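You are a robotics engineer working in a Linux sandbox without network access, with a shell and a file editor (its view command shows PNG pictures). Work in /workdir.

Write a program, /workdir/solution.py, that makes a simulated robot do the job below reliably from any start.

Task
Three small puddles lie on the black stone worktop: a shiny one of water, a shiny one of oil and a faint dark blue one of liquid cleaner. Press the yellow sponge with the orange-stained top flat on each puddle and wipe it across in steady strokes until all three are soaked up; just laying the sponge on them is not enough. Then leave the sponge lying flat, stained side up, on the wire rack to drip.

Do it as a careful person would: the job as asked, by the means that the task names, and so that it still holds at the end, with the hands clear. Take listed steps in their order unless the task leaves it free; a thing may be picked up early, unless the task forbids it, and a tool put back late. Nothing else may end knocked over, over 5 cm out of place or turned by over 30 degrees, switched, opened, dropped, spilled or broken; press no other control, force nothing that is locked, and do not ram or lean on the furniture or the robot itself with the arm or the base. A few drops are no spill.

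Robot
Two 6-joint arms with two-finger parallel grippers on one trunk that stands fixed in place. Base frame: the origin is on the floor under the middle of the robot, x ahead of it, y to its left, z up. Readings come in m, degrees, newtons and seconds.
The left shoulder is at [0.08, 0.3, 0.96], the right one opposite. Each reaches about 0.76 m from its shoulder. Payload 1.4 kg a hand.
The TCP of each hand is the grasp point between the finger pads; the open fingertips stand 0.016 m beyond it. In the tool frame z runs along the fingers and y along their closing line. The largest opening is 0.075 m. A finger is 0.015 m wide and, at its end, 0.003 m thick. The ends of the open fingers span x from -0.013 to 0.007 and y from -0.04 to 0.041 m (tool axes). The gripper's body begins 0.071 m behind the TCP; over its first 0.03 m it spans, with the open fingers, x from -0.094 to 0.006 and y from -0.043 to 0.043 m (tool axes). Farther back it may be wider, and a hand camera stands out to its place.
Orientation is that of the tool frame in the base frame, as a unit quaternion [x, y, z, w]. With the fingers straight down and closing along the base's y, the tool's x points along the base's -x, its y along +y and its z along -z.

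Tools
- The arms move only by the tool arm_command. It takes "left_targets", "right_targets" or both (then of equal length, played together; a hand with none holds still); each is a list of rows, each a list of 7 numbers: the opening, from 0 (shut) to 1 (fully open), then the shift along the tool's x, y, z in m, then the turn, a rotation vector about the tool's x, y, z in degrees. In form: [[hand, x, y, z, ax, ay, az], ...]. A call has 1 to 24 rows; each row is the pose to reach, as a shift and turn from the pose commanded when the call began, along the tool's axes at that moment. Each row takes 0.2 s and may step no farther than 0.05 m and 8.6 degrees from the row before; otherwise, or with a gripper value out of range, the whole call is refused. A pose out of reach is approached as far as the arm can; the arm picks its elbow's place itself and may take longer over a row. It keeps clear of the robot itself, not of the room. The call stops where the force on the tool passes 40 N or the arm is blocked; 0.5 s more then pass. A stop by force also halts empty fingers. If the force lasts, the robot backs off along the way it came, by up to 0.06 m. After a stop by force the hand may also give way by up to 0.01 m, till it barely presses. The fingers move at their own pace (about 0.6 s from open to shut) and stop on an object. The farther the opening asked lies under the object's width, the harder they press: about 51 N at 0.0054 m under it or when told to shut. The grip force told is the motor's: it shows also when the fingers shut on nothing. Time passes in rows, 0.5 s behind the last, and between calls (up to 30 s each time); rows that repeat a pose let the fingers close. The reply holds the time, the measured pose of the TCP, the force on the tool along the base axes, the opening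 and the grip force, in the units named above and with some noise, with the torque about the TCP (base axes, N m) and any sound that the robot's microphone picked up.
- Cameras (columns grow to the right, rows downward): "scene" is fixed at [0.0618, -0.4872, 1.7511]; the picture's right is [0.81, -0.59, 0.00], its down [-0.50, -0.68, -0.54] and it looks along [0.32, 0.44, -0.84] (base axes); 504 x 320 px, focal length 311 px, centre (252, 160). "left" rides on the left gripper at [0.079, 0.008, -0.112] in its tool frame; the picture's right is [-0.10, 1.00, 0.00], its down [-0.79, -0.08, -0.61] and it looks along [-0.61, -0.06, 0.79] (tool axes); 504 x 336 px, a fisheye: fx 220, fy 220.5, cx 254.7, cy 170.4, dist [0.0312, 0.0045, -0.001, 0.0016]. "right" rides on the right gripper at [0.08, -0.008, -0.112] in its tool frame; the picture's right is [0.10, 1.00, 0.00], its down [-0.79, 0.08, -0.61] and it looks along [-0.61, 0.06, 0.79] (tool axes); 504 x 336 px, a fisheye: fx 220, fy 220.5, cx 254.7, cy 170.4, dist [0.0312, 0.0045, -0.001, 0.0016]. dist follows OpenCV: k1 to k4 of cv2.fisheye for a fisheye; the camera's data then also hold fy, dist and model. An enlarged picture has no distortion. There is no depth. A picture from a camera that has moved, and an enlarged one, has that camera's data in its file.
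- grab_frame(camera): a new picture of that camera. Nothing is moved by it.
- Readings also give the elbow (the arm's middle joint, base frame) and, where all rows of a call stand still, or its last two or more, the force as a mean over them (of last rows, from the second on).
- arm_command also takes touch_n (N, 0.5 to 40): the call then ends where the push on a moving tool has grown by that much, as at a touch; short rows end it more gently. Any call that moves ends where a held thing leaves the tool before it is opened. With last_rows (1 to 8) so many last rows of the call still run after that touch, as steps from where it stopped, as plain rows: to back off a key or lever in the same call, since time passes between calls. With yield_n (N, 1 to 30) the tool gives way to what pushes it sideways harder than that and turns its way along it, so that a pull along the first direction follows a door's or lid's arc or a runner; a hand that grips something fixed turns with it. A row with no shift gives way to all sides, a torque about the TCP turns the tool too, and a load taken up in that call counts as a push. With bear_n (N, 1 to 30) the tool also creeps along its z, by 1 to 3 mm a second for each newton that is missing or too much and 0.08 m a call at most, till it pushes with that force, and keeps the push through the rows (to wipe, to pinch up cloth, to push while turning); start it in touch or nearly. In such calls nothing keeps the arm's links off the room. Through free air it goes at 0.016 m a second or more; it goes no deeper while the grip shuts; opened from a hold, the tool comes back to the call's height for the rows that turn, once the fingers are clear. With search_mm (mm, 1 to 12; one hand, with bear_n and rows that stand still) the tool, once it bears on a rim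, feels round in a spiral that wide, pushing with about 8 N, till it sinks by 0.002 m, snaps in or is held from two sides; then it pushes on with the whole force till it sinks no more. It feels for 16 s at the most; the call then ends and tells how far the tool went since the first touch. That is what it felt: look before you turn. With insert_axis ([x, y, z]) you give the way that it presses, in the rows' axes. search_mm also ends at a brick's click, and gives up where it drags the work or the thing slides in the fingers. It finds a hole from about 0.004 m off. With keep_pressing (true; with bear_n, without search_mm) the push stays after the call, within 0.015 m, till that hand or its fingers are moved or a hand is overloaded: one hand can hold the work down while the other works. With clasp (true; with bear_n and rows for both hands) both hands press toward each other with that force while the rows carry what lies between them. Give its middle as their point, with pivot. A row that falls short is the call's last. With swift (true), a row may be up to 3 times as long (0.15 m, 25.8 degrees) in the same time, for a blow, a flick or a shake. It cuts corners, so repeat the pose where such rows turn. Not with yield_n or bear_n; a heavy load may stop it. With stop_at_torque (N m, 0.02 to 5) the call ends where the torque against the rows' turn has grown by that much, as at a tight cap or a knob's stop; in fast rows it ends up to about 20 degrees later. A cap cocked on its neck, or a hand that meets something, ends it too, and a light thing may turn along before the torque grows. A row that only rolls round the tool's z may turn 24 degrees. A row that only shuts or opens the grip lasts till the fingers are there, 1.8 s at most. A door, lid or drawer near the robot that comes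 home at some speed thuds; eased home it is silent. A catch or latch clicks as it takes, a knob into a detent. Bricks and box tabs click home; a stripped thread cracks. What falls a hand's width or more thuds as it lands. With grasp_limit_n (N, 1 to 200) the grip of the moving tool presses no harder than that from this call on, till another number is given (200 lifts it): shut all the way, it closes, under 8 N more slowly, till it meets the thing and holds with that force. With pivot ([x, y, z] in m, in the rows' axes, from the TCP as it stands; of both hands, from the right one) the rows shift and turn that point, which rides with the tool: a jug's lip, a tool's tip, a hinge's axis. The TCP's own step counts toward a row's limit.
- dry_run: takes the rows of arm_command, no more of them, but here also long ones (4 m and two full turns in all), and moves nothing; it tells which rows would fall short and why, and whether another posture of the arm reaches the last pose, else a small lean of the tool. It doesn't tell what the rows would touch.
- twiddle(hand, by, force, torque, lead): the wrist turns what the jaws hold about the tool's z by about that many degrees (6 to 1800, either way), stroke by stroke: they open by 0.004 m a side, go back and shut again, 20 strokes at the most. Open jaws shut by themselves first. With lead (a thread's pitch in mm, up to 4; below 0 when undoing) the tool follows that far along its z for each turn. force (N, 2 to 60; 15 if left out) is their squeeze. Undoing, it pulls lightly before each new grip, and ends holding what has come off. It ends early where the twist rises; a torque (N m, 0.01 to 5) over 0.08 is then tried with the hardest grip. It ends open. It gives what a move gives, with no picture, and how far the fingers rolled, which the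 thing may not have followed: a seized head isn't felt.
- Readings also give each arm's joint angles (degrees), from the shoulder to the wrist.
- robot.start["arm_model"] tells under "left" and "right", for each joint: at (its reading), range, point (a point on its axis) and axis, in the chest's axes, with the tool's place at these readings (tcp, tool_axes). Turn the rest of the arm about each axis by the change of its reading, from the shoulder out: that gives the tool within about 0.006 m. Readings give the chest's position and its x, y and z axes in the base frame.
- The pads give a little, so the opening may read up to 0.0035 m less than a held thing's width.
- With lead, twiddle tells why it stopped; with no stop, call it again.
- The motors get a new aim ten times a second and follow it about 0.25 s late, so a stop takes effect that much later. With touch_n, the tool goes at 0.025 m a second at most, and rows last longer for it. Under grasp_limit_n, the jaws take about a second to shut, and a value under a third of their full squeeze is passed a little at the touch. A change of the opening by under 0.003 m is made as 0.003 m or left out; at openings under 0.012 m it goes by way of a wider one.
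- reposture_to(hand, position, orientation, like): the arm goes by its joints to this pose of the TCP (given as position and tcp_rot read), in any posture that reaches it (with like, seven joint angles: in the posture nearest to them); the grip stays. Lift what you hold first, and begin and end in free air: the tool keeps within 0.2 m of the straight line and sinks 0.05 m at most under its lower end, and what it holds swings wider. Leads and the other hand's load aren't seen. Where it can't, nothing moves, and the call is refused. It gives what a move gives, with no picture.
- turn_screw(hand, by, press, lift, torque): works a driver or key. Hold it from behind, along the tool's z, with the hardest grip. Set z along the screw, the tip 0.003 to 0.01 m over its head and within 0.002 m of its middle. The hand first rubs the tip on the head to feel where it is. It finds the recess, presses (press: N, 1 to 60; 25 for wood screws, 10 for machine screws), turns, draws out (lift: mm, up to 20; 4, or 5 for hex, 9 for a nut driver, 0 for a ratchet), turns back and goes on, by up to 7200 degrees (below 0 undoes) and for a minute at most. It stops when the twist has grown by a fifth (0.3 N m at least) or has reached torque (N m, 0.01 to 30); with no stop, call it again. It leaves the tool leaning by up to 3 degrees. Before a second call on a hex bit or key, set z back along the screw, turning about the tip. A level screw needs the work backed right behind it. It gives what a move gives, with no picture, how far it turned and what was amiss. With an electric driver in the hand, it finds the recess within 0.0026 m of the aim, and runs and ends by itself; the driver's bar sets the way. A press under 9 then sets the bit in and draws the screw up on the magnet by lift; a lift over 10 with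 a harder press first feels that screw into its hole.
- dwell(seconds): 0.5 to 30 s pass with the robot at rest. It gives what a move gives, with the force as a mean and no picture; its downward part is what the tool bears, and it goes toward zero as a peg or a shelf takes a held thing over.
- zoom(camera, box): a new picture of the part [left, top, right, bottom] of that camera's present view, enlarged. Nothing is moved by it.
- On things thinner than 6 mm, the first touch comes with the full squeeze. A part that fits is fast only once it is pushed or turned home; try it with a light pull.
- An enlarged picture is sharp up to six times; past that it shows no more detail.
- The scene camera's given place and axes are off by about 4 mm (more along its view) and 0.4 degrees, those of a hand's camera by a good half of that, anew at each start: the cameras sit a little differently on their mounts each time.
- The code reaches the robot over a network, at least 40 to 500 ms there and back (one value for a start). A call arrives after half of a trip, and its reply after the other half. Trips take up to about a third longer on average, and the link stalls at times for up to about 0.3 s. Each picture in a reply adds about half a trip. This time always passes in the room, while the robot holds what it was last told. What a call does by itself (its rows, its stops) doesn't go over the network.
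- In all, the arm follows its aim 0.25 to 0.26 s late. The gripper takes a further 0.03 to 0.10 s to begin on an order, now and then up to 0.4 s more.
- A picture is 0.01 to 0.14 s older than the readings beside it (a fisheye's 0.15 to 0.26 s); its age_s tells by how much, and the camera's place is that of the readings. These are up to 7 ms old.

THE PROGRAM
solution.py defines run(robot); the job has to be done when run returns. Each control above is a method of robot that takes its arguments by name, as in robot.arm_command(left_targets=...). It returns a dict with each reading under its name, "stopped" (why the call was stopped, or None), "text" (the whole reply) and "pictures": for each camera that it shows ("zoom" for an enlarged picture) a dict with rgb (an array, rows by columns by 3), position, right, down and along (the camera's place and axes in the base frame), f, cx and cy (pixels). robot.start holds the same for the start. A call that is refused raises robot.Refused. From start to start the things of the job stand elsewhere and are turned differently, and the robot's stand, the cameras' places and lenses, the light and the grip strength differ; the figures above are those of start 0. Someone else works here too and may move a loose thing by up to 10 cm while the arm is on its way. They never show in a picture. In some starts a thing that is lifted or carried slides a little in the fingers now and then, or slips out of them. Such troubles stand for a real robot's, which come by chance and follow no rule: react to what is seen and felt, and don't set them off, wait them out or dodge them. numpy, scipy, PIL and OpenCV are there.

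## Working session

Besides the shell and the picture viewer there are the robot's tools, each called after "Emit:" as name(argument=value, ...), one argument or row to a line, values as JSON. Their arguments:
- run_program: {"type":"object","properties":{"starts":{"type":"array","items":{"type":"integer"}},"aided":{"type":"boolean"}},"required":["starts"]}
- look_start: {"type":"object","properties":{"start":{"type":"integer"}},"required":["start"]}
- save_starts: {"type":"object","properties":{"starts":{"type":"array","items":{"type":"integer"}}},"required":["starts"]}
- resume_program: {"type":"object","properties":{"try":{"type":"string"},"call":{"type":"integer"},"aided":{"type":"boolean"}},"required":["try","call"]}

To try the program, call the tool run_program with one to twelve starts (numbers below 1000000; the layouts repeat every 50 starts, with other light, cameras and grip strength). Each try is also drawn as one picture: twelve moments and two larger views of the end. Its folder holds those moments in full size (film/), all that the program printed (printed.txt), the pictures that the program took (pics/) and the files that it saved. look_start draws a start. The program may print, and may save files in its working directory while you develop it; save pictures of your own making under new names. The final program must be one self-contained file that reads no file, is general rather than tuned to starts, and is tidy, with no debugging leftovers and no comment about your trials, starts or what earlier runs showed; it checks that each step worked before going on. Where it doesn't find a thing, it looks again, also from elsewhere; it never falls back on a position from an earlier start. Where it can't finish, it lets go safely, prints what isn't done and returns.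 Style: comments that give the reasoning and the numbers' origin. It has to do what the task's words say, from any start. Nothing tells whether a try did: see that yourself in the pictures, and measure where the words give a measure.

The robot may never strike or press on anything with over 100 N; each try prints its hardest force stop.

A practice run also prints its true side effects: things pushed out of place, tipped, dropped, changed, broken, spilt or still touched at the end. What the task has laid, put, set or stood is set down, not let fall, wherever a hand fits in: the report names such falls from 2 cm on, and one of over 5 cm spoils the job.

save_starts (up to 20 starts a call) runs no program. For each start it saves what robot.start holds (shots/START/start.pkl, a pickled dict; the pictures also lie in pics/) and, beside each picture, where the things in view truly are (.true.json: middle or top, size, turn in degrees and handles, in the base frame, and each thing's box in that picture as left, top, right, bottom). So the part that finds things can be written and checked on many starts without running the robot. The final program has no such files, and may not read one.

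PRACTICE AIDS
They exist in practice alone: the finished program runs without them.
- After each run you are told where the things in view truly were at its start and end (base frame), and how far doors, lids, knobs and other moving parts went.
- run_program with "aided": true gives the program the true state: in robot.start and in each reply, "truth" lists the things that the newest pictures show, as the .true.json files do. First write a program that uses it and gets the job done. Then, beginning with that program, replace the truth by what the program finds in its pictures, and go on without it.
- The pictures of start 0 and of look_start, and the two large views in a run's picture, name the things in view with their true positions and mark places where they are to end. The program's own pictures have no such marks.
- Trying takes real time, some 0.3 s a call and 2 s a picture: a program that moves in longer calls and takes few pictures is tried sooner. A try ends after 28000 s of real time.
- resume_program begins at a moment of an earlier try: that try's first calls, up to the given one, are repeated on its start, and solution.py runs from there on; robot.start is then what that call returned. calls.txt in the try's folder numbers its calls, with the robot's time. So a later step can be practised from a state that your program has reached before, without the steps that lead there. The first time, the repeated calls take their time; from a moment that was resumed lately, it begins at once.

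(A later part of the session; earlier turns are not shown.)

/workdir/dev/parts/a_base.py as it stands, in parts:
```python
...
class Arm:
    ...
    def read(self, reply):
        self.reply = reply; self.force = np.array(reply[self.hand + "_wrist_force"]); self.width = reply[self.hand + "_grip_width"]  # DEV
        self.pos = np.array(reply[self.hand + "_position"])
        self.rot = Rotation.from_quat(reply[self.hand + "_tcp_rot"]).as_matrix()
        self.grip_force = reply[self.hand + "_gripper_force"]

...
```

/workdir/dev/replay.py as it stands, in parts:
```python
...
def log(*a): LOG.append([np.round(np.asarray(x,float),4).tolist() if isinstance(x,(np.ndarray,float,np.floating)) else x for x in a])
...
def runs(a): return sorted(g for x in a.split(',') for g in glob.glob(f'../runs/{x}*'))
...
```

View /workdir/view/b.png

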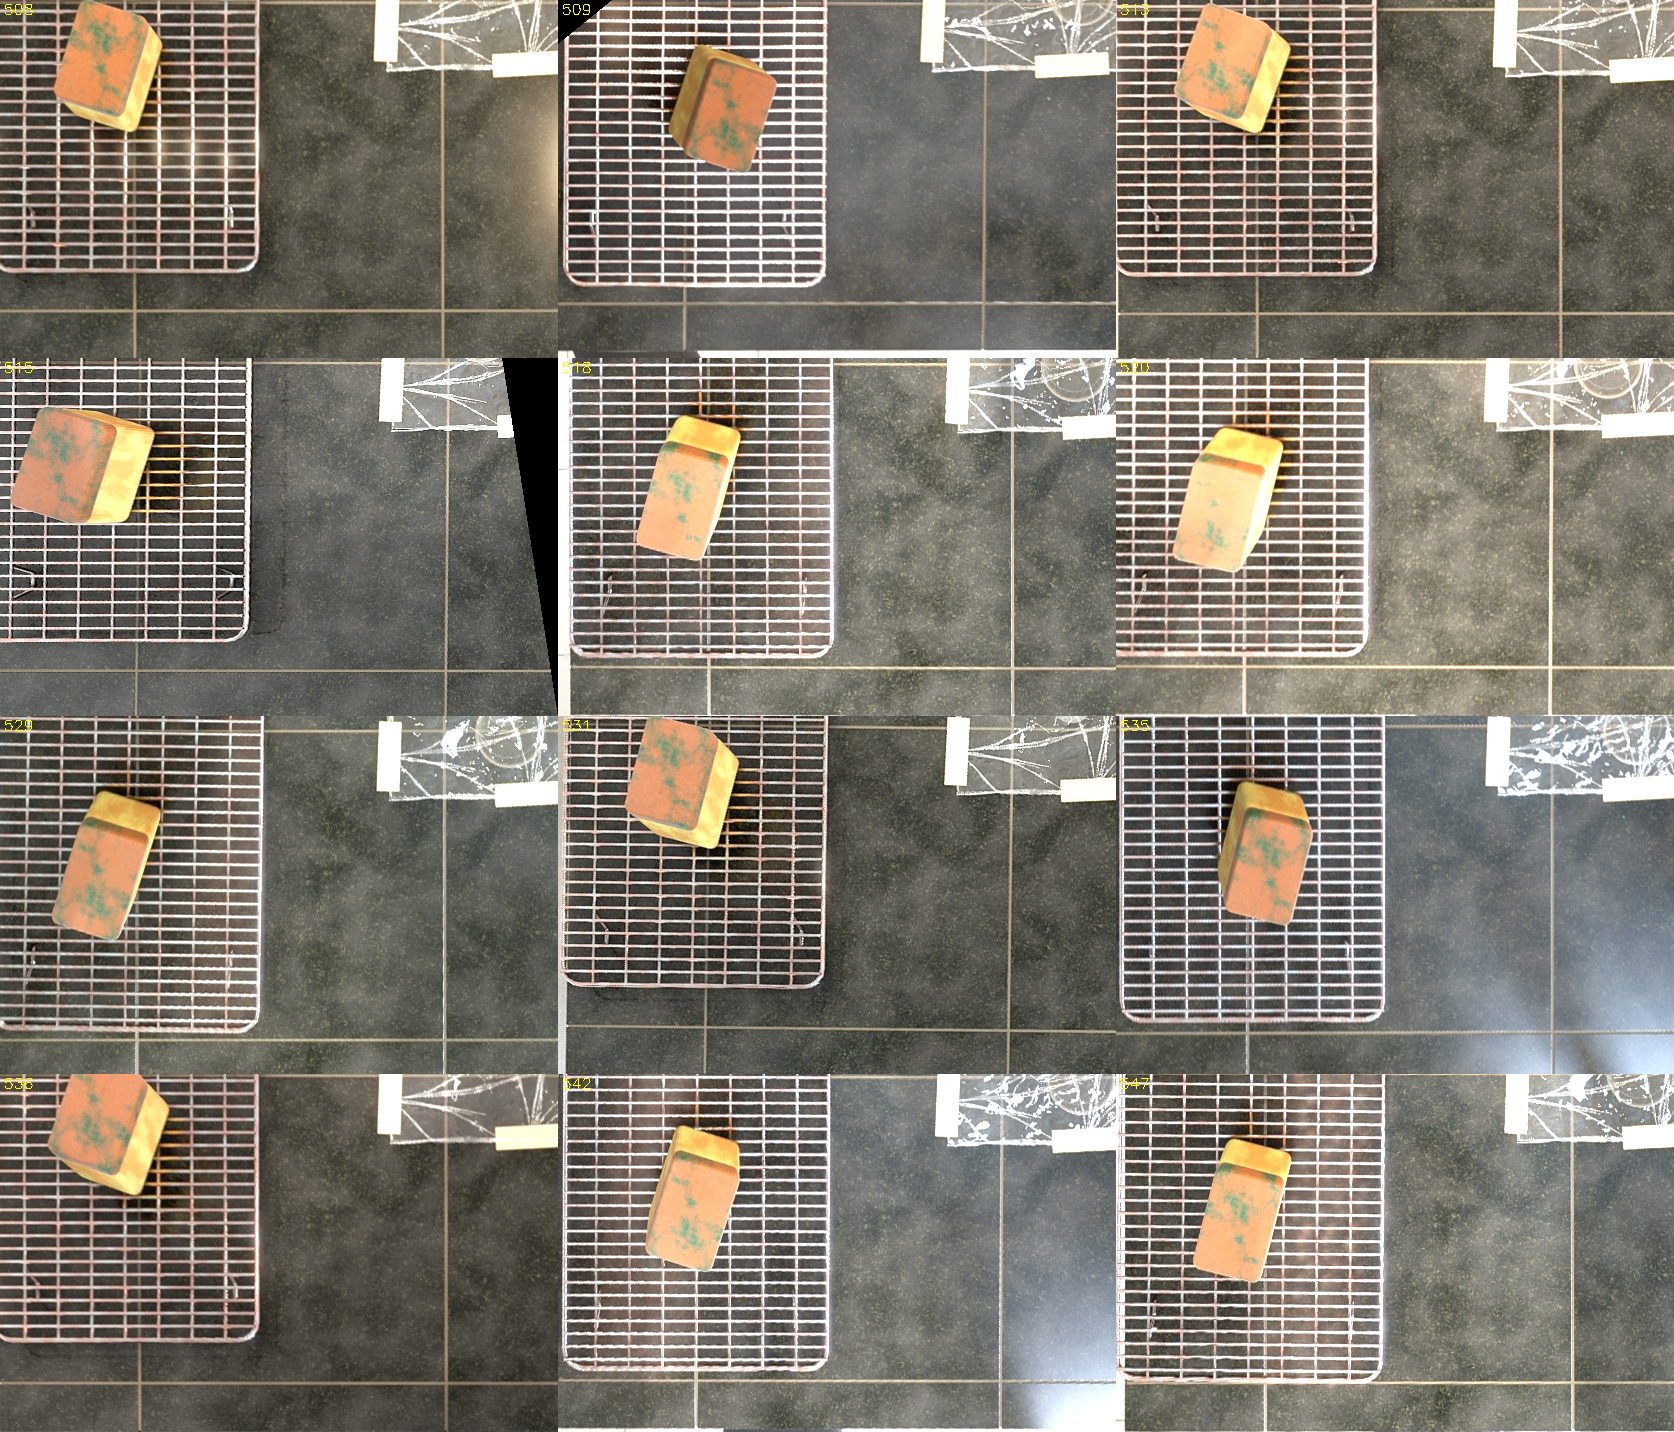

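View /workdir/view/a.png

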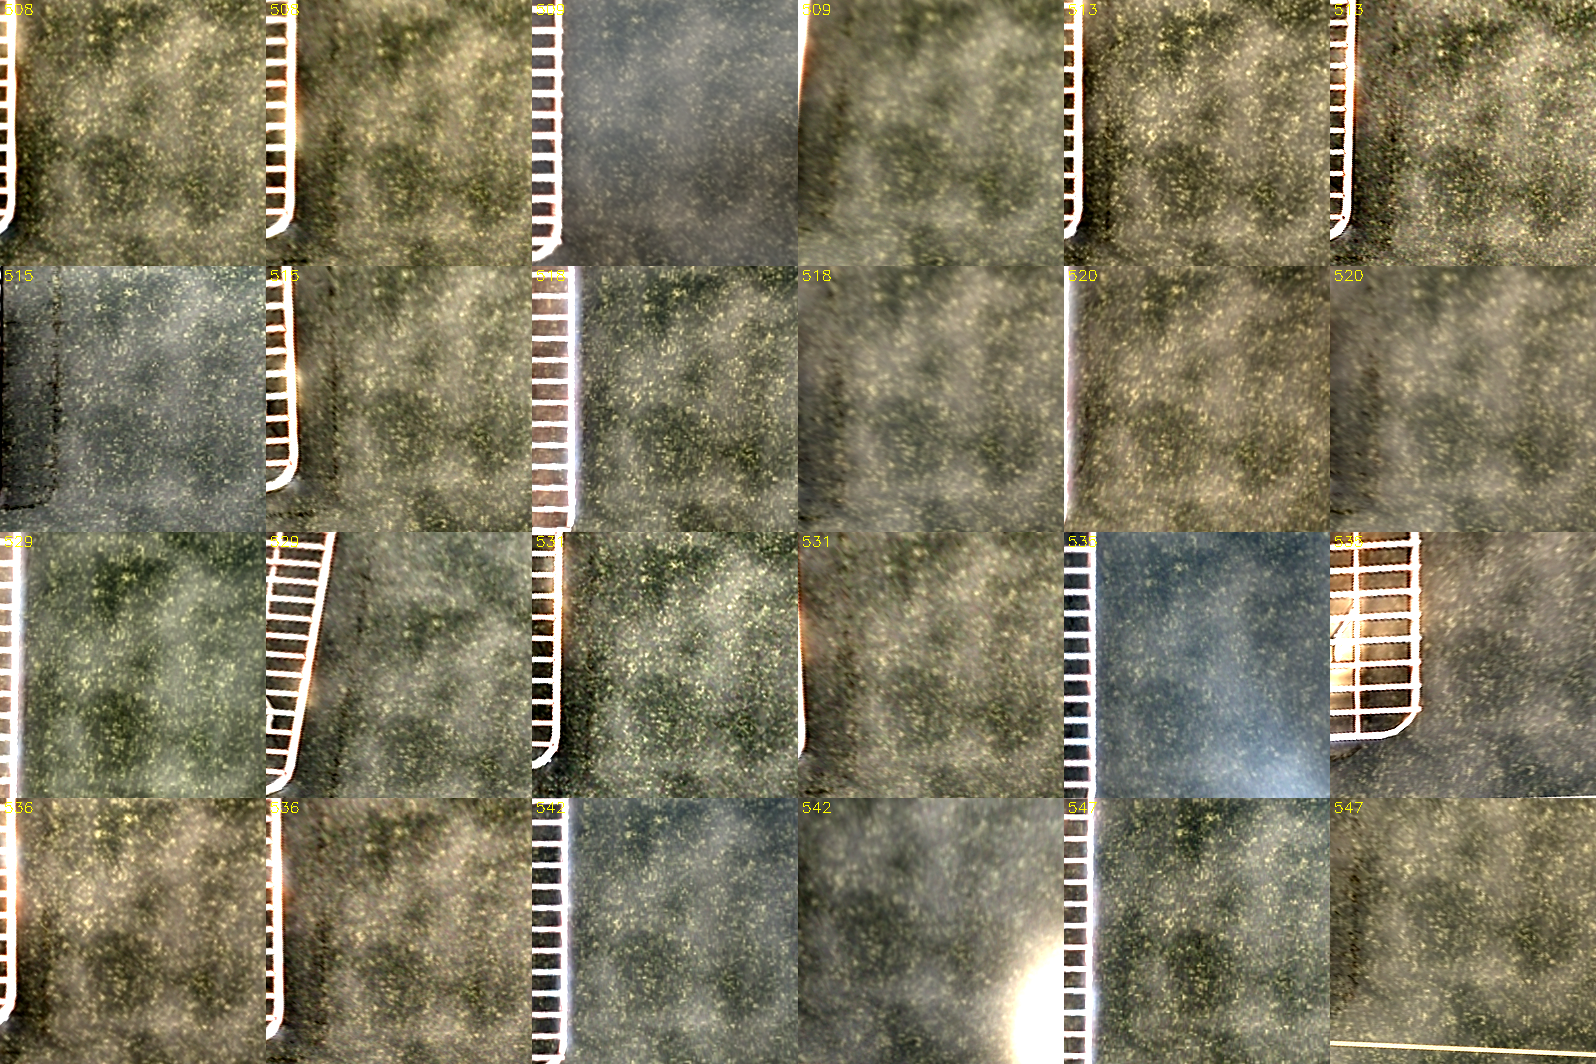

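```bash
cd /workdir/dev; grep -B16 -A12 "slipped out" ../runs/060_start520/log.txt | cut -c1-230; echo; grep -E "^rack |^take|^tow|set down" ../runs/060_start529/log.txt | grep -v same; grep "rack same" ../runs/060_start529/log.txt | tr '\n' ' '; tail -42 ../runs/060_start529/log.txt | grep -v slid | cut -c1-150
```

```text
  end [0.001, 0.0006, -0.0042] [-0.0021, 0.0011, -0.0079] [0.12, 0.052, 0.084]
  l t=459.9 p=[0.466, -0.174, 0.956] off=[0, -1, 6] rot=[-1, -1, 0] tilt=45 hd=-27 F=[-4.8, 4.7, -1.6] w=0.0749 gf=0.0
  end [0.0007, -0.001, -0.0038] [0.001, -0.0001, 0.0146] [0.097, 0.058, 0.068]
  l t=461.4 p=[0.465, -0.173, 0.931] off=[-1, 1, -10] rot=[1, 1, 0] tilt=43 hd=-27 F=[6.9, -8.1, 1.3] w=0.0749 gf=0.1
  end [0.001, 0.0001, -0.0041] [-0.0015, 0.0009, -0.0099] [0.12, 0.052, 0.084]
  l t=462.9 p=[0.466, -0.174, 0.955] off=[0, -1, 6] rot=[-1, 0, 0] tilt=45 hd=-27 F=[-3.1, 3.5, -0.9] w=0.0749 gf=0.0
  end [0.001, -0.0014, -0.0036] [0.0005, 0.0002, 0.0142] [0.099, 0.059, 0.064]
entered
  l t=464.6 p=[0.467, -0.175, 0.96] off=[1, -2, 11] rot=[-1, -1, 0] tilt=45 hd=-27 F=[2.7, -2.0, 0.9] w=0.0328 gf=3.5 STOP stopped in row 2 (left hand): the held thing left the tool; the commanded pose is now the measured one
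gripped 0.0328 3.5 [-0.0032, -0.0201, 0.0294]
  l t=465.5 p=[0.464, -0.171, 0.96] off=[1, 0, -13] rot=[1, 1, 0] tilt=44 hd=-27 F=[-3.1, 2.7, -1.7] w=0.0328 gf=3.0
  l t=466.4 p=[0.459, -0.166, 0.973] off=[0, 0, -13] rot=[1, 1, 0] tilt=44 hd=-27 F=[7.8, -9.8, 0.4] w=0.0328 gf=3.0
slid [0.0007, -0.0001, -0.0019] [0.08, 0.056, 0.063]
  l t=467.7 p=[0.48, -0.127, 0.973] off=[-2, 1, -13] rot=[1, 1, 0] tilt=42 hd=-25 F=[-1.1, 0.9, -2.3] w=0.0328 gf=2.9
flicker
  l t=469.3 p=[0.48, -0.127, 0.974] off=[-2, 1, -13] rot=[1, 1, 0] tilt=42 hd=-25 F=[3.0, -4.7, 1.1] w=0.0328 gf=2.7
SETBACK the sponge slipped out 
  l t=470.9 p=[0.48, -0.127, 0.974] off=[-2, 1, -13] rot=[1, 1, 0] tilt=42 hd=-25 F=[3.4, -5.0, -0.8] w=0.0328 gf=3.9
  l t=471.8 p=[0.48, -0.128, 0.96] off=[-2, 1, -6] rot=[1, 1, 0] tilt=43 hd=-25 F=[6.8, -8.0, 2.9] w=0.0328 gf=3.4
  l t=472.6 p=[0.482, -0.129, 0.958] off=[-1, -1, -1] rot=[0, 0, 0] tilt=44 hd=-25 F=[5.5, -6.5, 3.4] w=0.0328 gf=3.2
  l t=474.0 p=[0.481, -0.128, 0.956] off=[-1, 0, -3] rot=[0, 0, 0] tilt=43 hd=-25 F=[2.8, -3.0, 0.9] w=0.0749 gf=0.1
  l t=476.6 p=[0.476, -0.123, 1.019] off=[0, 0, 4] rot=[0, 0, 0] tilt=45 hd=-25 F=[-6.8, 7.6, -3.7] w=0.0749 gf=0.1
  l t=478.8 p=[0.396, -0.084, 1.019] off=[0, 0, -6] rot=[1, 1, 0] tilt=43 hd=-25 F=[6.1, -7.9, 4.1] w=0.0749 gf=0.0
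released True 
  shares [np.float64(0.96), np.float64(1.0)]
  l t=484.5 p=[0.206, 0.534, 1.04] off=[2, 2, 0] rot=[0, 0, 0] tilt=12 hd=58 F=[0.0, -0.3, -0.5] w=0.0749 gf=0.1
  l t=485.5 p=[0.156, 0.562, 1.042] off=[0, -1, 2] rot=[0, 0, 0] tilt=12 hd=70 F=[-2.4, -4.9, -4.7] w=0.0749 gf=0.1
survey 
rack [0.5896, 0.1685, 0.918] 0.5106 0.5231

rack [0.6413, 0.1109, 0.918] 0.4051 0.527
rack [0.6413, 0.1108, 0.918] 0.3779 0.5271
take right [38, 40, 42, 44, 46] 44
rack [0.6414, 0.1108, 0.918] 0.3461 0.5269
take right [38, 40, 42, 44, 46] 44
set down [0.57, -0.33, 0.917] 0
rack [0.64, 0.113, 0.918] -0.5651 0.527
rack [0.64, 0.113, 0.918] -0.5749 0.5271
take left [44, 46] None
tow right [0.5767, -0.339, 0.917] -0.1965 40 0 [-0.12, 0.16, 0.0] -45
towing 0.0466 5.9
rack [0.64, 0.113, 0.918] -0.5651 0.5272
take left [44, 46] 44
rack [0.6401, 0.113, 0.918] -0.5886 0.5273
take left [44, 46] 44
set down [0.621, 0.1191, 0.935] -17.8597
rack [0.641, 0.113, 0.918] -0.5305 0.4184
rack same [0.9989, 0.9991, 0.9989] rack same [0.9989, 0.9977, 0.9987] rack same [0.999, 0.998, 0.9983] rack same [0.9991, 0.9991, 0.9993] rack same [0.512, 0.6765, 0.8103] rack same [0.5149, 0.6744, 0.8093] rack same [0.5159, 0.6731, 0.8091] rack same [0.5219, 0.6758, 0.8069] rack same [0.5222, 0.6771, 0.8067] rack same [0.5226, 0.6784, 0.8075] rack same [0.5223, 0.68, 0.8079] rack same [0.5191, 0.6756, 0.8083] rack same [0.5224, 0.6763, 0.8075] rack same [0.5216, 0.6772, 0.8071] rack same [0.52, 0.6773, 0.8076] rack same [0.3226, 0.5285, 0.7162] rack same [0.3243, 0.5267, 0.7166]   end [0.0064, 0.0035, 0.0042] [-0.0003, -0.0014, 0.0127] [0.121, 0.054, 0.084]
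  l t=500.8 p=[0.481, -0.151, 0.929] off=[-4, -4, 10] rot=[-1, -1, 0] tilt=45 hd=-46 F=[-0.7, 0.0, 1.5] w=0.0751 gf=0.1
  end [0.0067, 0.0036, 0.0041] [0.0011, -0.0003, 0.01] [0.135, 0.051, 0.089]
  l t=502.5 p=[0.48, -0.15, 0.919] off=[-4, -3, 9] rot=[0, 0, 0] tilt=45 hd=-46 F=[-1.3, 0.7, 1.1] w=0.0751 gf=0.0
  end [0.0075, 0.0032, 0.0038] [-0.0003, 0.0004, 0.0002] [0.138, 0.05, 0.101]
entered
  l t=505.9 p=[0.483, -0.154, 0.923] off=[-1, -7, 13] rot=[-2, -1, 0] tilt=46 hd=-46 F=[-1.3, 0.6, 0.3] w=0.0333 gf=7.8 STOP stopped in row 3 (left ha
gripped 0.0333 7.8 [0.0236, 0.0091, -0.0074]
  l t=507.1 p=[0.481, -0.152, 0.933] off=[-2, 1, -4] rot=[1, 1, 0] tilt=45 hd=-45 F=[-5.6, 5.9, -3.1] w=0.033 gf=7.0
  l t=508.9 p=[0.503, -0.11, 0.926] off=[0, 0, -11] rot=[1, 1, 0] tilt=43 hd=-42 F=[-2.7, 1.2, -1.9] w=0.033 gf=6.9
  l t=510.2 p=[0.501, -0.109, 0.962] off=[-1, 1, -9] rot=[1, 1, 0] tilt=43 hd=-42 F=[-4.1, 3.2, -3.0] w=0.033 gf=7.5
  l t=511.8 p=[0.525, -0.07, 0.958] off=[0, 0, -13] rot=[1, 1, 0] tilt=42 hd=-38 F=[10.1, -9.3, 2.1] w=0.033 gf=7.6
  l t=513.3 p=[0.546, -0.03, 0.958] off=[-2, -1, -13] rot=[1, 1, 0] tilt=42 hd=-34 F=[1.9, -2.8, 0.3] w=0.033 gf=6.9
  l t=514.9 p=[0.569, 0.01, 0.959] off=[-2, 1, -12] rot=[1, 1, 0] tilt=42 hd=-30 F=[-0.3, -0.9, -0.7] w=0.033 gf=7.5
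  l t=516.5 p=[0.591, 0.05, 0.96] off=[-3, 0, -11] rot=[1, 1, 0] tilt=42 hd=-26 F=[-1.7, 0.4, -2.3] w=0.033 gf=7.3
  l t=518.0 p=[0.612, 0.091, 0.97] off=[-5, 1, -1] rot=[1, 1, 0] tilt=43 hd=-22 F=[-7.7, 2.2, -2.5] w=0.033 gf=7.1
  l t=519.2 p=[0.614, 0.09, 0.965] off=[-3, 0, 3] rot=[1, 0, 0] tilt=44 hd=-22 F=[2.1, -0.1, 2.8] w=0.033 gf=7.2
  l t=520.5 p=[0.636, 0.13, 0.963] off=[-3, 0, 1] rot=[0, 0, 0] tilt=44 hd=-18 F=[-9.9, 3.3, -4.0] w=0.033 gf=7.2
set down [0.621, 0.1191, 0.935] -17.8597
  l t=521.6 p=[0.64, 0.129, 0.942] off=[1, -1, 8] rot=[0, -1, 0] tilt=44 hd=-18 F=[5.2, -2.5, 3.1] w=0.0333 gf=7.7
  l t=522.5 p=[0.643, 0.127, 0.939] off=[3, -2, 13] rot=[0, -1, 0] tilt=45 hd=-18 F=[1.0, -1.2, 3.8] w=0.0333 gf=7.1
  l t=524.4 p=[0.64, 0.129, 0.933] off=[0, -1, 7] rot=[0, -1, 0] tilt=45 hd=-18 F=[-2.4, 0.7, 1.5] w=0.0751 gf=0.0
  l t=527.5 p=[0.639, 0.13, 0.996] off=[0, 0, 4] rot=[0, 0, 0] tilt=44 hd=-18 F=[-2.7, 0.8, -1.5] w=0.0751 gf=0.0
  l t=529.8 p=[0.55, 0.159, 0.988] off=[-4, 1, -15] rot=[1, 2, 0] tilt=42 hd=-18 F=[-3.4, 0.9, -3.8] w=0.0751 gf=0.1
released True 
  shares [np.float64(0.67), np.float64(0.77)]
  l t=531.3 p=[0.554, 0.157, 1.006] off=[0, 0, -8] rot=[1, 1, 0] tilt=43 hd=-18 F=[-2.5, 0.2, -4.3] w=0.0751 gf=0.1
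  l t=532.2 p=[0.555, 0.157, 1.004] off=[1, -1, -4] rot=[0, 1, 0] tilt=43 hd=-18 F=[6.8, -1.7, 2.8] w=0.0751 gf=0.0
  l t=537.3 p=[0.158, 0.56, 1.043] off=[2, -3, 3] rot=[0, 0, 0] tilt=12 hd=70 F=[-0.2, -5.3, -4.5] w=0.0751 gf=0.1
survey 
rack [0.641, 0.113, 0.918] -0.5305 0.4184
scene fit [0.6313, 0.1233, 0.935] -17.21 0.9583 False
  hue step 14.2778
scene fit [0.7776, -0.3506, 0.917] 125.4596 0.3917 False
inset 0.0757
```

```bash
cd /workdir/dev; cat > t_ent.py <<'EOF'
from replay import *
fin=[]
for d in runs(sys.argv[1]):
    L=open(d+'/log.txt').read().splitlines()
    for i,l in enumerate(L):
        if l=='entered':
            s=[]; k=i-1
            while L[k].startswith('  end'):
                v=eval(re.findall(r'\[.*?\]',L[k])[1]); o=eval(re.search(r'off=(\[.*?\])',L[k-1])[1]); z=eval(re.search(r'p=(\[.*?\])',L[k-1])[1])[2]
                s.insert(0,(round(1000*v[0]),round(1000*v[2]),o[2],round(1000*z)-o[2]-900)); k-=2
            j=next(n for n,x in enumerate(s) if x[0]>=s[-1][0]-8); s=s[j:]
            fin.append((s[-1][1],len(s)-1))
            if len(s)>4 or not -5<s[-1][1]<3: print(d[-12:],L[i-2][2],[x[1:] for x in s],L[i+2][:22] if i+2<len(L) else '')
f=np.array(fin); print(len(f),np.bincount(f[:,1]),np.percentile(f[:,0],[0,1,5,50,95,99,100]))
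EOF
python t_ent.py 032,034,036,037,038,044,049,059,060
```

```text
032_start319 r [(16, 6, 37), (-7, -7, 28), (14, 6, 35), (-8, -5, 25), (14, 8, 33), (-8, -4, 24), (8, 4, 32)] towing 0.045 5.5
034_start345 l [(16, 8, 32), (-4, -4, 23), (2, -2, 27), (3, 0, 25), (3, 4, 22), (0, 4, 19)] towing 0.0458 6.6
049_start407 r [(16, 6, 41), (-5, -8, 32), (6, -1, 37), (-5, -6, 31), (3, -3, 36), (5, 2, 32), (-6, -4, 28)] gripped 0.0361 9.6 [0.
049_start419 l [(17, 2, 52), (-5, -10, 42), (9, -2, 48), (-10, -12, 39), (9, -2, 48), (-5, -7, 39), (5, -3, 45)] gripped 0.0347 6.4 [0.
059_start469 r [(15, 6, 37), (-5, -5, 29), (3, -2, 33), (2, 0, 31), (0, 0, 29)] towing 0.047 5.8
060_start509 l [(17, 5, 46), (-8, -11, 37), (9, -3, 46), (-8, -10, 36), (3, -7, 44), (5, -3, 42), (-8, -11, 37)] gripped 0.0354 9.4 [-0
060_start518 r [(15, 4, 44), (6, 5, 35), (-6, -2, 29), (2, 1, 35), (2, 3, 33), (3, 6, 30), (-2, 3, 28)] gripped 0.0355 9.1 [-0
060_start520 l [(12, 3, 50), (-9, -10, 41), (19, 10, 50), (-8, -9, 42), (15, 6, 50), (-10, -10, 41), (14, 6, 49)] gripped 0.0328 3.5 [-0
060_start535 l [(17, 3, 51), (-9, -14, 42), (17, 3, 51), (-4, -9, 41), (7, -3, 47), (1, -2, 40)] gripped 0.0325 8.4 [0.
060_start542 r [(15, 4, 52), (5, 3, 42), (2, 4, 38), (2, 6, 36), (0, 6, 34)] gripped 0.0359 8.1 [-0
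242 [  0  29 137  66   2   2   6] [-8.   -4.   -3.    0.    2.    3.77 14.  ]
```

```bash
cd /workdir/dev; ls; ls parts; wc -l parts/*; cat final.sh; cat build.sh
```

```text
build.sh
cl_set.py
cling.pkl
common.py
e1.py
e2.py
e3.py
e4.py
e5.py
e6.py
e7.py
e8.py
e9.py
ends.py
final.sh
inj1.py
inj2.py
inj3.py
inj4.py
kin.py
lg.sh
lib0.py
look.py
mk_set.py
parts
parts_v1
parts_v2
parts_v3
parts_v4
parts_v5
parts_v6bad
parts_v7
r1.py
r2.py
r3.py
r4.py
r5.py
r6.py
r6x.py
r7.py
replay.py
sheet.py
sightR.pkl
sights.pkl
solution_021.py
stats.py
t_all.py
t_ba.py
t_bring.py
t_bring2.py
t_cling.py
t_col.py
t_corr.py
t_e.py
t_edge.py
t_end.py
t_ent.py
t_fing.py
t_fing2.py
t_fing3.py
t_fit.py
t_h317.py
t_hand.py
t_ik.py
t_low.py
t_mid.py
t_mos.py
t_occ.py
t_off.py
t_park.py
t_plan.py
t_plan2.py
t_pud.py
t_rack.py
t_rb.py
t_rb2.py
t_reach.py
t_rel.py
t_rem.py
t_rem2.py
t_ring.py
t_ring2.py
t_ring3.py
t_s2.py
t_sight.py
t_size.py
t_slack.py
t_snap.py
t_snap2.py
t_stain.py
t_watch.py
v1.py
x1.py
x2.py
x3.py
x4.py
x5.py
x6.py
x7.py
a_base.py
b_sponge.py
c_map.py
d_puddle.py
dev.py
e_scene.py
f_grip.py
g_job.py
  255 parts/a_base.py
  176 parts/b_sponge.py
  119 parts/c_map.py
  102 parts/d_puddle.py
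   34 parts/dev.py
  164 parts/e_scene.py
  223 parts/f_grip.py
  336 parts/g_job.py
 1409 total
cd /workdir/dev; cat parts/a_base.py parts/b_sponge.py parts/c_map.py parts/d_puddle.py parts/e_scene.py parts/f_grip.py parts/g_job.py | grep -v '# DEV' > ../solution.py; python -c "import ast;ast.parse(open('../solution.py').read())"; wc -l ../solution.py; awk 'length>120' ../solution.py
cd /workdir/dev; cat parts/a_base.py parts/dev.py parts/b_sponge.py parts/c_map.py parts/d_puddle.py parts/e_scene.py parts/f_grip.py parts/g_job.py $@ > ../solution.py; python -c "import ast;ast.parse(open('../solution.py').read())"
```

```bash
cd /workdir/dev; cat parts/g_job.py
```

```text
# ---------------------------------------------------------------- taking the sponge

ENTRY = 0.015  # the fingers go round the sponge this much too high, as the arm's height jumps when it stretches
ON_RACK = 0.012  # the sponge is on the rack if all of it lies this far inside; the cameras judge that to 1 cm


def reaches(arm, rack, centre, heading, tilt, short=0):
    """Whether the arm can hold the sponge over this place with 10 mm to spare for corrections."""
    pos, rot = grip_pose(centre, rack.resting(centre, heading)[1], tilt, short)
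    return arm.linkage.spare(pos + arm.drift + OVER_TABLE * UP, rot) > 0.01


def camera_clears(rack, point, heading, tilt):
    """The hand's camera hangs 15 cm behind the fingertips, and past a tilt of 42 too low to pass over the rack."""
    return tilt <= 42 or rack.inset(point - 0.15 * unit(heading)) < -0.02


def can_grasp(arm, rack, centre, heading, tilt, short=0):
    """Whether the arm reaches the sponge, coming from behind it, with fingers and camera clear of the rack."""
    fingers = box_corners(centre - short * unit(heading), [0.015, 0.042, 0], heading)
    # A finger that comes down on the rim leaves the grip too high, which does for towing but not for wiping.
    free = rack.inset(fingers).max() < (0 if short else -0.008) and all(
        camera_clears(rack, centre - back * unit(heading), heading, tilt) for back in (0, HOVER))
    raised = rack.inset(centre) > 0 or rack.props(centre, heading)
    return (free or raised) and reaches(arm, rack, centre, heading, tilt, short)


def grasp_tilt(arm, rack, centre, heading, tilts, short=0):
    """The first of the tilts at which the arm can take the sponge, or None."""
    heading = folded(heading, arm.bearing(centre))
    return next((tilt for tilt in tilts if can_grasp(arm, rack, centre, heading, tilt, short)), None)


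def handy_places(arm, scene, centre, heading, tilt):
    """Places on the worktop, and turns of the sponge, at which the arm can take it; the least change first.

    They lie beyond the worktop's known front but, as other things stand farther out, no farther than the
    sponge or its length. They still do if it ends up 15 mm too far out, 5 mm aside or turned by 6 degrees.
    """
    xs = np.arange(max(centre[0], scene.front + SPONGE[0]), scene.front, -0.02)
    changes = itertools.product(xs - centre[0], np.arange(-0.3, 0.31, 0.02), range(-60, 61, 15))
    for dx, dy, twist in sorted(changes, key=lambda change: np.hypot(*change[:2]) + 0.0007 * abs(change[2])):
        place = np.array([centre[0] + dx, centre[1] + dy, TABLE + SPONGE[2] / 2])
        if scene.rack.overlap(place, heading + twist) < -0.015 and all(
                grasp_tilt(arm, scene.rack, place + [0.015, aside, 0], heading + twist + turned, [tilt])
                for aside in (-0.005, 0.005) for turned in (-6, 6)):
            yield place, twist


def sight(arm, rack, centre, heading):
    """The sponge's centre and axes as a hand hovering behind it sees them, if it is still at this place."""
    _, expected = rack.resting(centre, heading)
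    seen, axes, share = see_sponge(arm, centre, expected)
    drift = expected @ axes.T @ (seen - arm.pos) - (centre - arm.pos)  # with the tool's misread turn taken out
    log("hand fit", seen - centre, spin_of(expected.T @ axes), share, arm.camera_offset, drift)  # DEV
    if share < GOOD_FIT or drift[2] < -0.015:  # going by such a fit could run the hand into the worktop
        raise Setback("the hand's camera doesn't make out the sponge")
    # The two cameras mostly agree within 15 mm. If they don't, the sponge may have been moved;
    # it hasn't if a new look with both gives the same difference.
    known, arm.last_drift = (arm.drift, arm.last_drift), drift
    if np.hypot(*drift[:2]) > 0.015 and np.linalg.norm(drift - known, axis=1).min() > 0.008:
        raise Setback("the sponge isn't where it was seen")
    arm.drift = drift
    return seen, axes


def go_round(arm, rack, centre, heading, tilt, short=0):
    """Brings the open fingers round the sponge; returns its centre and axes as the hand sees them.

    They have 5 mm to spare on each side, less than the arm's error, and a finger that lands on an edge
    would tip the sponge. So they come in from its end, with a look and a correction at every step.
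    """
    pos, rot = grip_pose(centre, rack.resting(centre, heading)[1], tilt)
    above = pos - HOVER * unit(heading) + 0.06 * UP
    arm.opening = 1.0
    arm.swing_to(arm.bearing(above))
    arm.move(above, rot, settle=2)
    first, axes = sight(arm, rack, centre, heading)
    _, rot = grip_pose(first, axes, tilt)

    def miss(back=0, high=0):
        """The way, in the sponge's axes, to a place so far behind and above the grip."""
        return GRIP + [-back, 0, high] - axes.T @ (arm.pos - seen)

    def step(shift):
        arm.move(arm.aim_pos + axes @ shift, rot, speed=0.05, settle=3)  # the picture is older than its pose
        now = see_end(arm, seen, axes)
        log("  end", axes.T @ (now - first), axes.T @ (arm.pos - now) - GRIP, STRENGTH[-3:])  # DEV
        if np.linalg.norm(now - first) > 0.022:  # a misread turn of 6 degrees makes 12 mm over the way in
            raise Setback("the sponge moved as the fingers went round it")
        return now

    seen = first
    for back in 0.092, 0.079, 0.066:  # at the last, the fingertips are 10 mm short of its end
        seen = step(miss(back, ENTRY))
    for _ in range(3):
        if abs(miss()[1]) > 0.003:
            seen = step(miss() * [0, 1, 0])
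    for back in np.linspace(0.066, short, 4)[1:]:
        seen = step(miss(back, ENTRY))
        if miss(back)[0] > 0.012:  # friction holds the arm back by a third of that
            raise Setback("the fingers don't get round the sponge")
    for _ in range(6):
        if not -0.002 < miss()[2] < 0.004:
            seen = step(np.clip(miss(), -0.009, 0.009) * [0, 1, 1])
    log("entered")  # DEV
    return seen, axes


def tow(arm, rack, centre, heading, tilt, short, goal, twist):
    """Holds the sponge lightly, so far short of its middle, and draws it to the goal while turning it."""
    log("tow", arm.hand, centre, heading, tilt, short, goal - centre, twist)  # DEV
    go_round(arm, rack, centre, heading, tilt, short)
    arm.set_opening(0.046)  # a harder squeeze on its end would push it out of the fingers
    log("towing", arm.width, arm.grip_force)  # DEV
    start, start_rot = grip_pose(centre, rack.resting(centre, heading)[1], tilt, short)
    end, end_rot = grip_pose(goal, turn("z", heading + twist), tilt, short)
    end = end + arm.pos - start
    arm.hold_height(arm.pos[2] + 0.012)  # so that the fingertips don't rub
    arm.move(np.r_[end[:2], arm.aim_pos[2]], end_rot @ start_rot.T @ arm.aim_rot, speed=0.06)
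    arm.hold_height(end[2], tries=2)
    release(arm)


def nudge_path(arm, rack, centre, goal, twist):
    """Poses that turn the sponge and slide it a little towards the goal with the fingertips on its top, or None.

    Pulled at its top, the sponge may tip instead of sliding, the more easily the nearer the tips are
    to its edge. So they go 2 cm at most, too little to topple it, and less if they fall short of its middle.
    """
    bearing = arm.bearing(centre)
    shares = np.linspace(0, 1, 7)
    headings = bearing + twist * (shares - 0.5)
    for short, tilt in itertools.product((0, 0.01, 0.02), range(24, 55, 2)):
        pull = (goal - centre) * (0.02 - short) / max(0.02, np.linalg.norm(goal - centre))
        tips = centre + SPONGE[2] / 2 * UP - short * unit(bearing) + np.outer(shares, pull * [1, 1, 0])
        rots = [tool_rotation(heading, tilt) for heading in headings]
        poses = [(tip - rot @ FINGERTIP, rot) for tip, rot in zip(tips, rots)]
        if (all(arm.linkage.spare(pos + arm.drift, rot) > 0.008 for pos, rot in poses)
                and all(camera_clears(rack, tip, heading, tilt) for tip, heading in zip(tips, headings))):
            log("nudge", arm.hand, centre, twist, short, tilt, pull)  # DEV
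            return poses
    return None


def nudge(arm, rack, centre, heading, poses):
    """Moves the sponge along a nudge_path, with the fingertips 3 cm apart so that they can turn it."""
    pos, rot = poses[0]
    arm.opening = 0.03 / OPENING
    arm.swing_to(arm.bearing(centre))
    arm.move(pos + 0.06 * UP - 0.07 * unit(heading_of(rot)), rot, settle=2)
    sight(arm, rack, centre, heading)
    arm.move(pos + arm.drift + 0.025 * UP)
    arm.hold_height(pos[2] + arm.drift[2] - 0.01)  # a dent of 1 cm gives the tips their hold
    log("pressed", arm.pos - pos - arm.drift, truth_now(arm.robot))  # DEV
    offset = arm.aim_pos - pos
    arm.follow([(pos + offset, rot) for pos, rot in poses], speed=0.04, settle=1)
    log("nudged", arm.pos - poses[-1][0] - arm.drift, truth_now(arm.robot))  # DEV
    withdraw(arm)


def parking_place(arm, scene, wet):
    """A place for the sponge near the wet points but 10 cm from them, where it neither hides nor tints any."""
    stone = np.any([view.stone for view in scene.first_views], axis=0)
    roomy = ndimage.distance_transform_edt(stone) * PITCH > 0.07  # half the sponge's diagonal and an error
    places = map_points(TABLE + SPONGE[2] / 2)[::10, ::10][roomy[::10, ::10]]
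    for place in sorted(places, key=lambda place: np.linalg.norm(place - wet.mean(0))):
        if (place[0] > scene.front and np.linalg.norm(wet - place, axis=1).min() > 0.1
                and all(can_grasp(arm, scene.rack, place, 0, tilt) for tilt in TILTS)):
            return place, 0
    return None


def rack_place(arm, rack, tilts):
    """The place nearest to the rack's middle that the arm reaches, in line with it, and the tilts that will do."""
    heading = arm.bearing(rack.centre)
    for back in np.arange(0, RACK[0] / 2, 0.01):
        centre = rack.centre - back * unit(heading) + SPONGE[2] / 2 * UP
        # Raising the fingers off the sponge takes as much reach as 2 degrees of tilt give.
        fitting = [tilt for tilt in tilts if reaches(arm, rack, centre, heading, tilt - 2)]
        if fitting and rack.inset(sponge_corners(centre, heading)).min() > ON_RACK:
            return (centre, heading), fitting
    raise GiveUp("the rack is out of reach")


# ---------------------------------------------------------------- the job


class Job:
    def __init__(self, robot):
        self.left, self.right = Arm(robot, "left"), Arm(robot, "right")
        self.scene = Scene(robot, {"left": self.left, "right": self.right})
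        self.grip = None

    def arms_by_distance(self, point):
        return sorted((self.left, self.right), key=lambda arm: np.linalg.norm(point - arm.linkage.base))

    def persist(self, step, *arguments):
        """Does a step; after a setback it lets go and begins that step again."""
        for _ in range(8):
            try:
                return step(*arguments)
            except Setback as setback:
                reason = str(setback)
                log("SETBACK", reason, truth_now(self.scene.robot))  # DEV
                self.let_go()
        raise GiveUp(reason)

    def let_go(self):
        """Sets the sponge down where it is, if it is still held, and opens the hand."""
        grip, self.grip = self.grip, None
        if grip:
            with contextlib.suppress(Setback):
                if grip.arm.holds():
                    grip.lower()
            with contextlib.suppress(Setback):
                release(grip.arm)

    def set_down(self, centre, heading):
        self.grip.carry_to(centre, heading)
        log("set down", centre, heading)  # DEV
        self.let_go()

    def bring_near(self, arm, tilt):
        """Tows the sponge to where the arm can take it; if no hand gets round it, nudges it till one does."""
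        rack, (centre, heading) = self.scene.rack, self.scene.sponge
        helpers = self.arms_by_distance(centre)
        # At 28 mm short of the middle the fingers still hold 25 mm of the sponge. With no drag on the
        # soft wrist, the tool may tilt 4 degrees more than in wiping.
        for short, helper in itertools.product((0, 0.014, 0.028), helpers):
            helper_tilt = grasp_tilt(helper, rack, centre, heading, range(40, 51, 2), short)
            heading = folded(heading, helper.bearing(centre))
            for place, twist in handy_places(arm, self.scene, centre, heading, tilt) if helper_tilt else ():
                if can_grasp(helper, rack, place, heading + twist, helper_tilt, short):
                    return tow(helper, rack, centre, heading, helper_tilt, short, place, twist)
        for helper in helpers:
            for place, twist in itertools.islice(handy_places(helper, self.scene, centre, heading, tilt), 3):
                poses = nudge_path(helper, rack, centre, place, twist)
                if poses:
                    return nudge(helper, rack, centre, heading, poses)
        raise GiveUp("the sponge lies out of reach")

    def take(self, arm, tilts):
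        """Takes the sponge, as last surveyed, at the first of the tilts that will do, and returns that tilt."""
        for _ in range(8):
            rack, (centre, heading) = self.scene.rack, self.scene.sponge
            heading = folded(heading, arm.bearing(centre))
            tilt = grasp_tilt(arm, rack, centre, heading, tilts)
            log("take", arm.hand, tilts, tilt)  # DEV
            if tilt and not rack.props(centre, heading):  # a leaning sponge would sit askew, so it is laid flat first
                seen, axes = go_round(arm, rack, centre, heading, tilt)
                self.grip = Grip(arm, self.scene, centre, heading)
                self.grip.close(seen, axes)
                return tilt
            self.bring_near(arm, tilts[-1])
            self.scene.survey()
        raise GiveUp("the sponge can't be brought within reach")

    def wipe_lane(self, stroke, tilts):
        if self.grip:
            self.scene.check_rack()
        else:
            self.scene.survey()
            self.take(self.right, tilts)
        if clears(self.scene.rack, stroke, 0):
            self.grip.stroke(*stroke)

    def move_sponge(self, centre, heading):
        if not self.grip:
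            self.scene.survey()
            self.take(self.right, TILTS)
        self.set_down(centre, heading)

    def wipe_dry(self, puddles):
        """Wipes with the right hand, on whose side the puddles lie, till none of them shows any more."""
        wet = {liquid: np.vstack([spot.points for spot in pair]) for liquid, pair in puddles.items()}
        bare = np.vstack(list(wet.values()))  # nothing stands where a puddle shows
        for _ in range(3):
            rack = self.scene.rack
            strokes = plan_strokes(wet.values(), bare, rack, self.scene.front)
            tilts = [tilt for tilt in TILTS
                     if all(reaches(self.right, rack, start, heading, tilt) for start, _, heading in strokes)]
            for stroke in strokes:
                self.persist(self.wipe_lane, stroke, tilts or TILTS[-1:])
            # A hand that holds the sponge would hide the worktop. With no room aside, it goes back where it lay.
            self.persist(self.move_sponge, *(parking_place(self.right, self.scene, bare) or self.scene.sponge))
            wet = self.persist(self.scene.still_wet, puddles)
            if not wet:
                return
        raise GiveUp(f"some {' and '.join(wet)} is left")

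    def wipe_puddles(self):
        missing = list(LIQUIDS)
        while missing:
            puddles = self.persist(self.scene.find_puddles, missing)
            if not puddles:
                raise GiveUp(f"no {' or '.join(missing)} is to be seen")
            self.wipe_dry(puddles)
            missing = [liquid for liquid in missing if liquid not in puddles]
            if missing:  # the sponge itself may hide a puddle, so it is moved to where another one was
                spot, _ = next(iter(puddles.values()))
                self.persist(self.move_sponge, spot.points.mean(0) + SPONGE[2] / 2 * UP, 0)

    def lies_on_rack(self):
        """Stands back and looks; the survey finds only a sponge that lies stained side up."""
        self.scene.survey()
        log("inset", self.scene.rack.inset(sponge_corners(*self.scene.sponge)).min())  # DEV
        return self.scene.rack.inset(sponge_corners(*self.scene.sponge)).min() > ON_RACK

    def lay_on_rack(self):
        if self.lies_on_rack():
            return
        arm = self.arms_by_distance(self.scene.rack.centre)[0]
        _, tilts = rack_place(arm, self.scene.rack, TILTS)
        tilt = self.take(arm, tilts)
        place, _ = rack_place(arm, self.scene.rack, [tilt])  # taking it may have brought a new look at the rack
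        self.set_down(*place)
        if not self.lies_on_rack():
            raise Setback("the sponge doesn't lie well on the rack")

    def leave_on_rack(self):
        self.persist(self.lay_on_rack)


def run(robot):
    job = Job(robot)
    for step, name in (job.wipe_puddles, "wiping up the puddles"), (job.leave_on_rack, "laying the sponge on the rack"):
        try:
            step()
        except (GiveUp, robot.Refused) as reason:
            print(f"Not done: {name} ({reason}).")
            with contextlib.suppress(Setback, robot.Refused):
                job.let_go()
                job.scene.stand_back()
```

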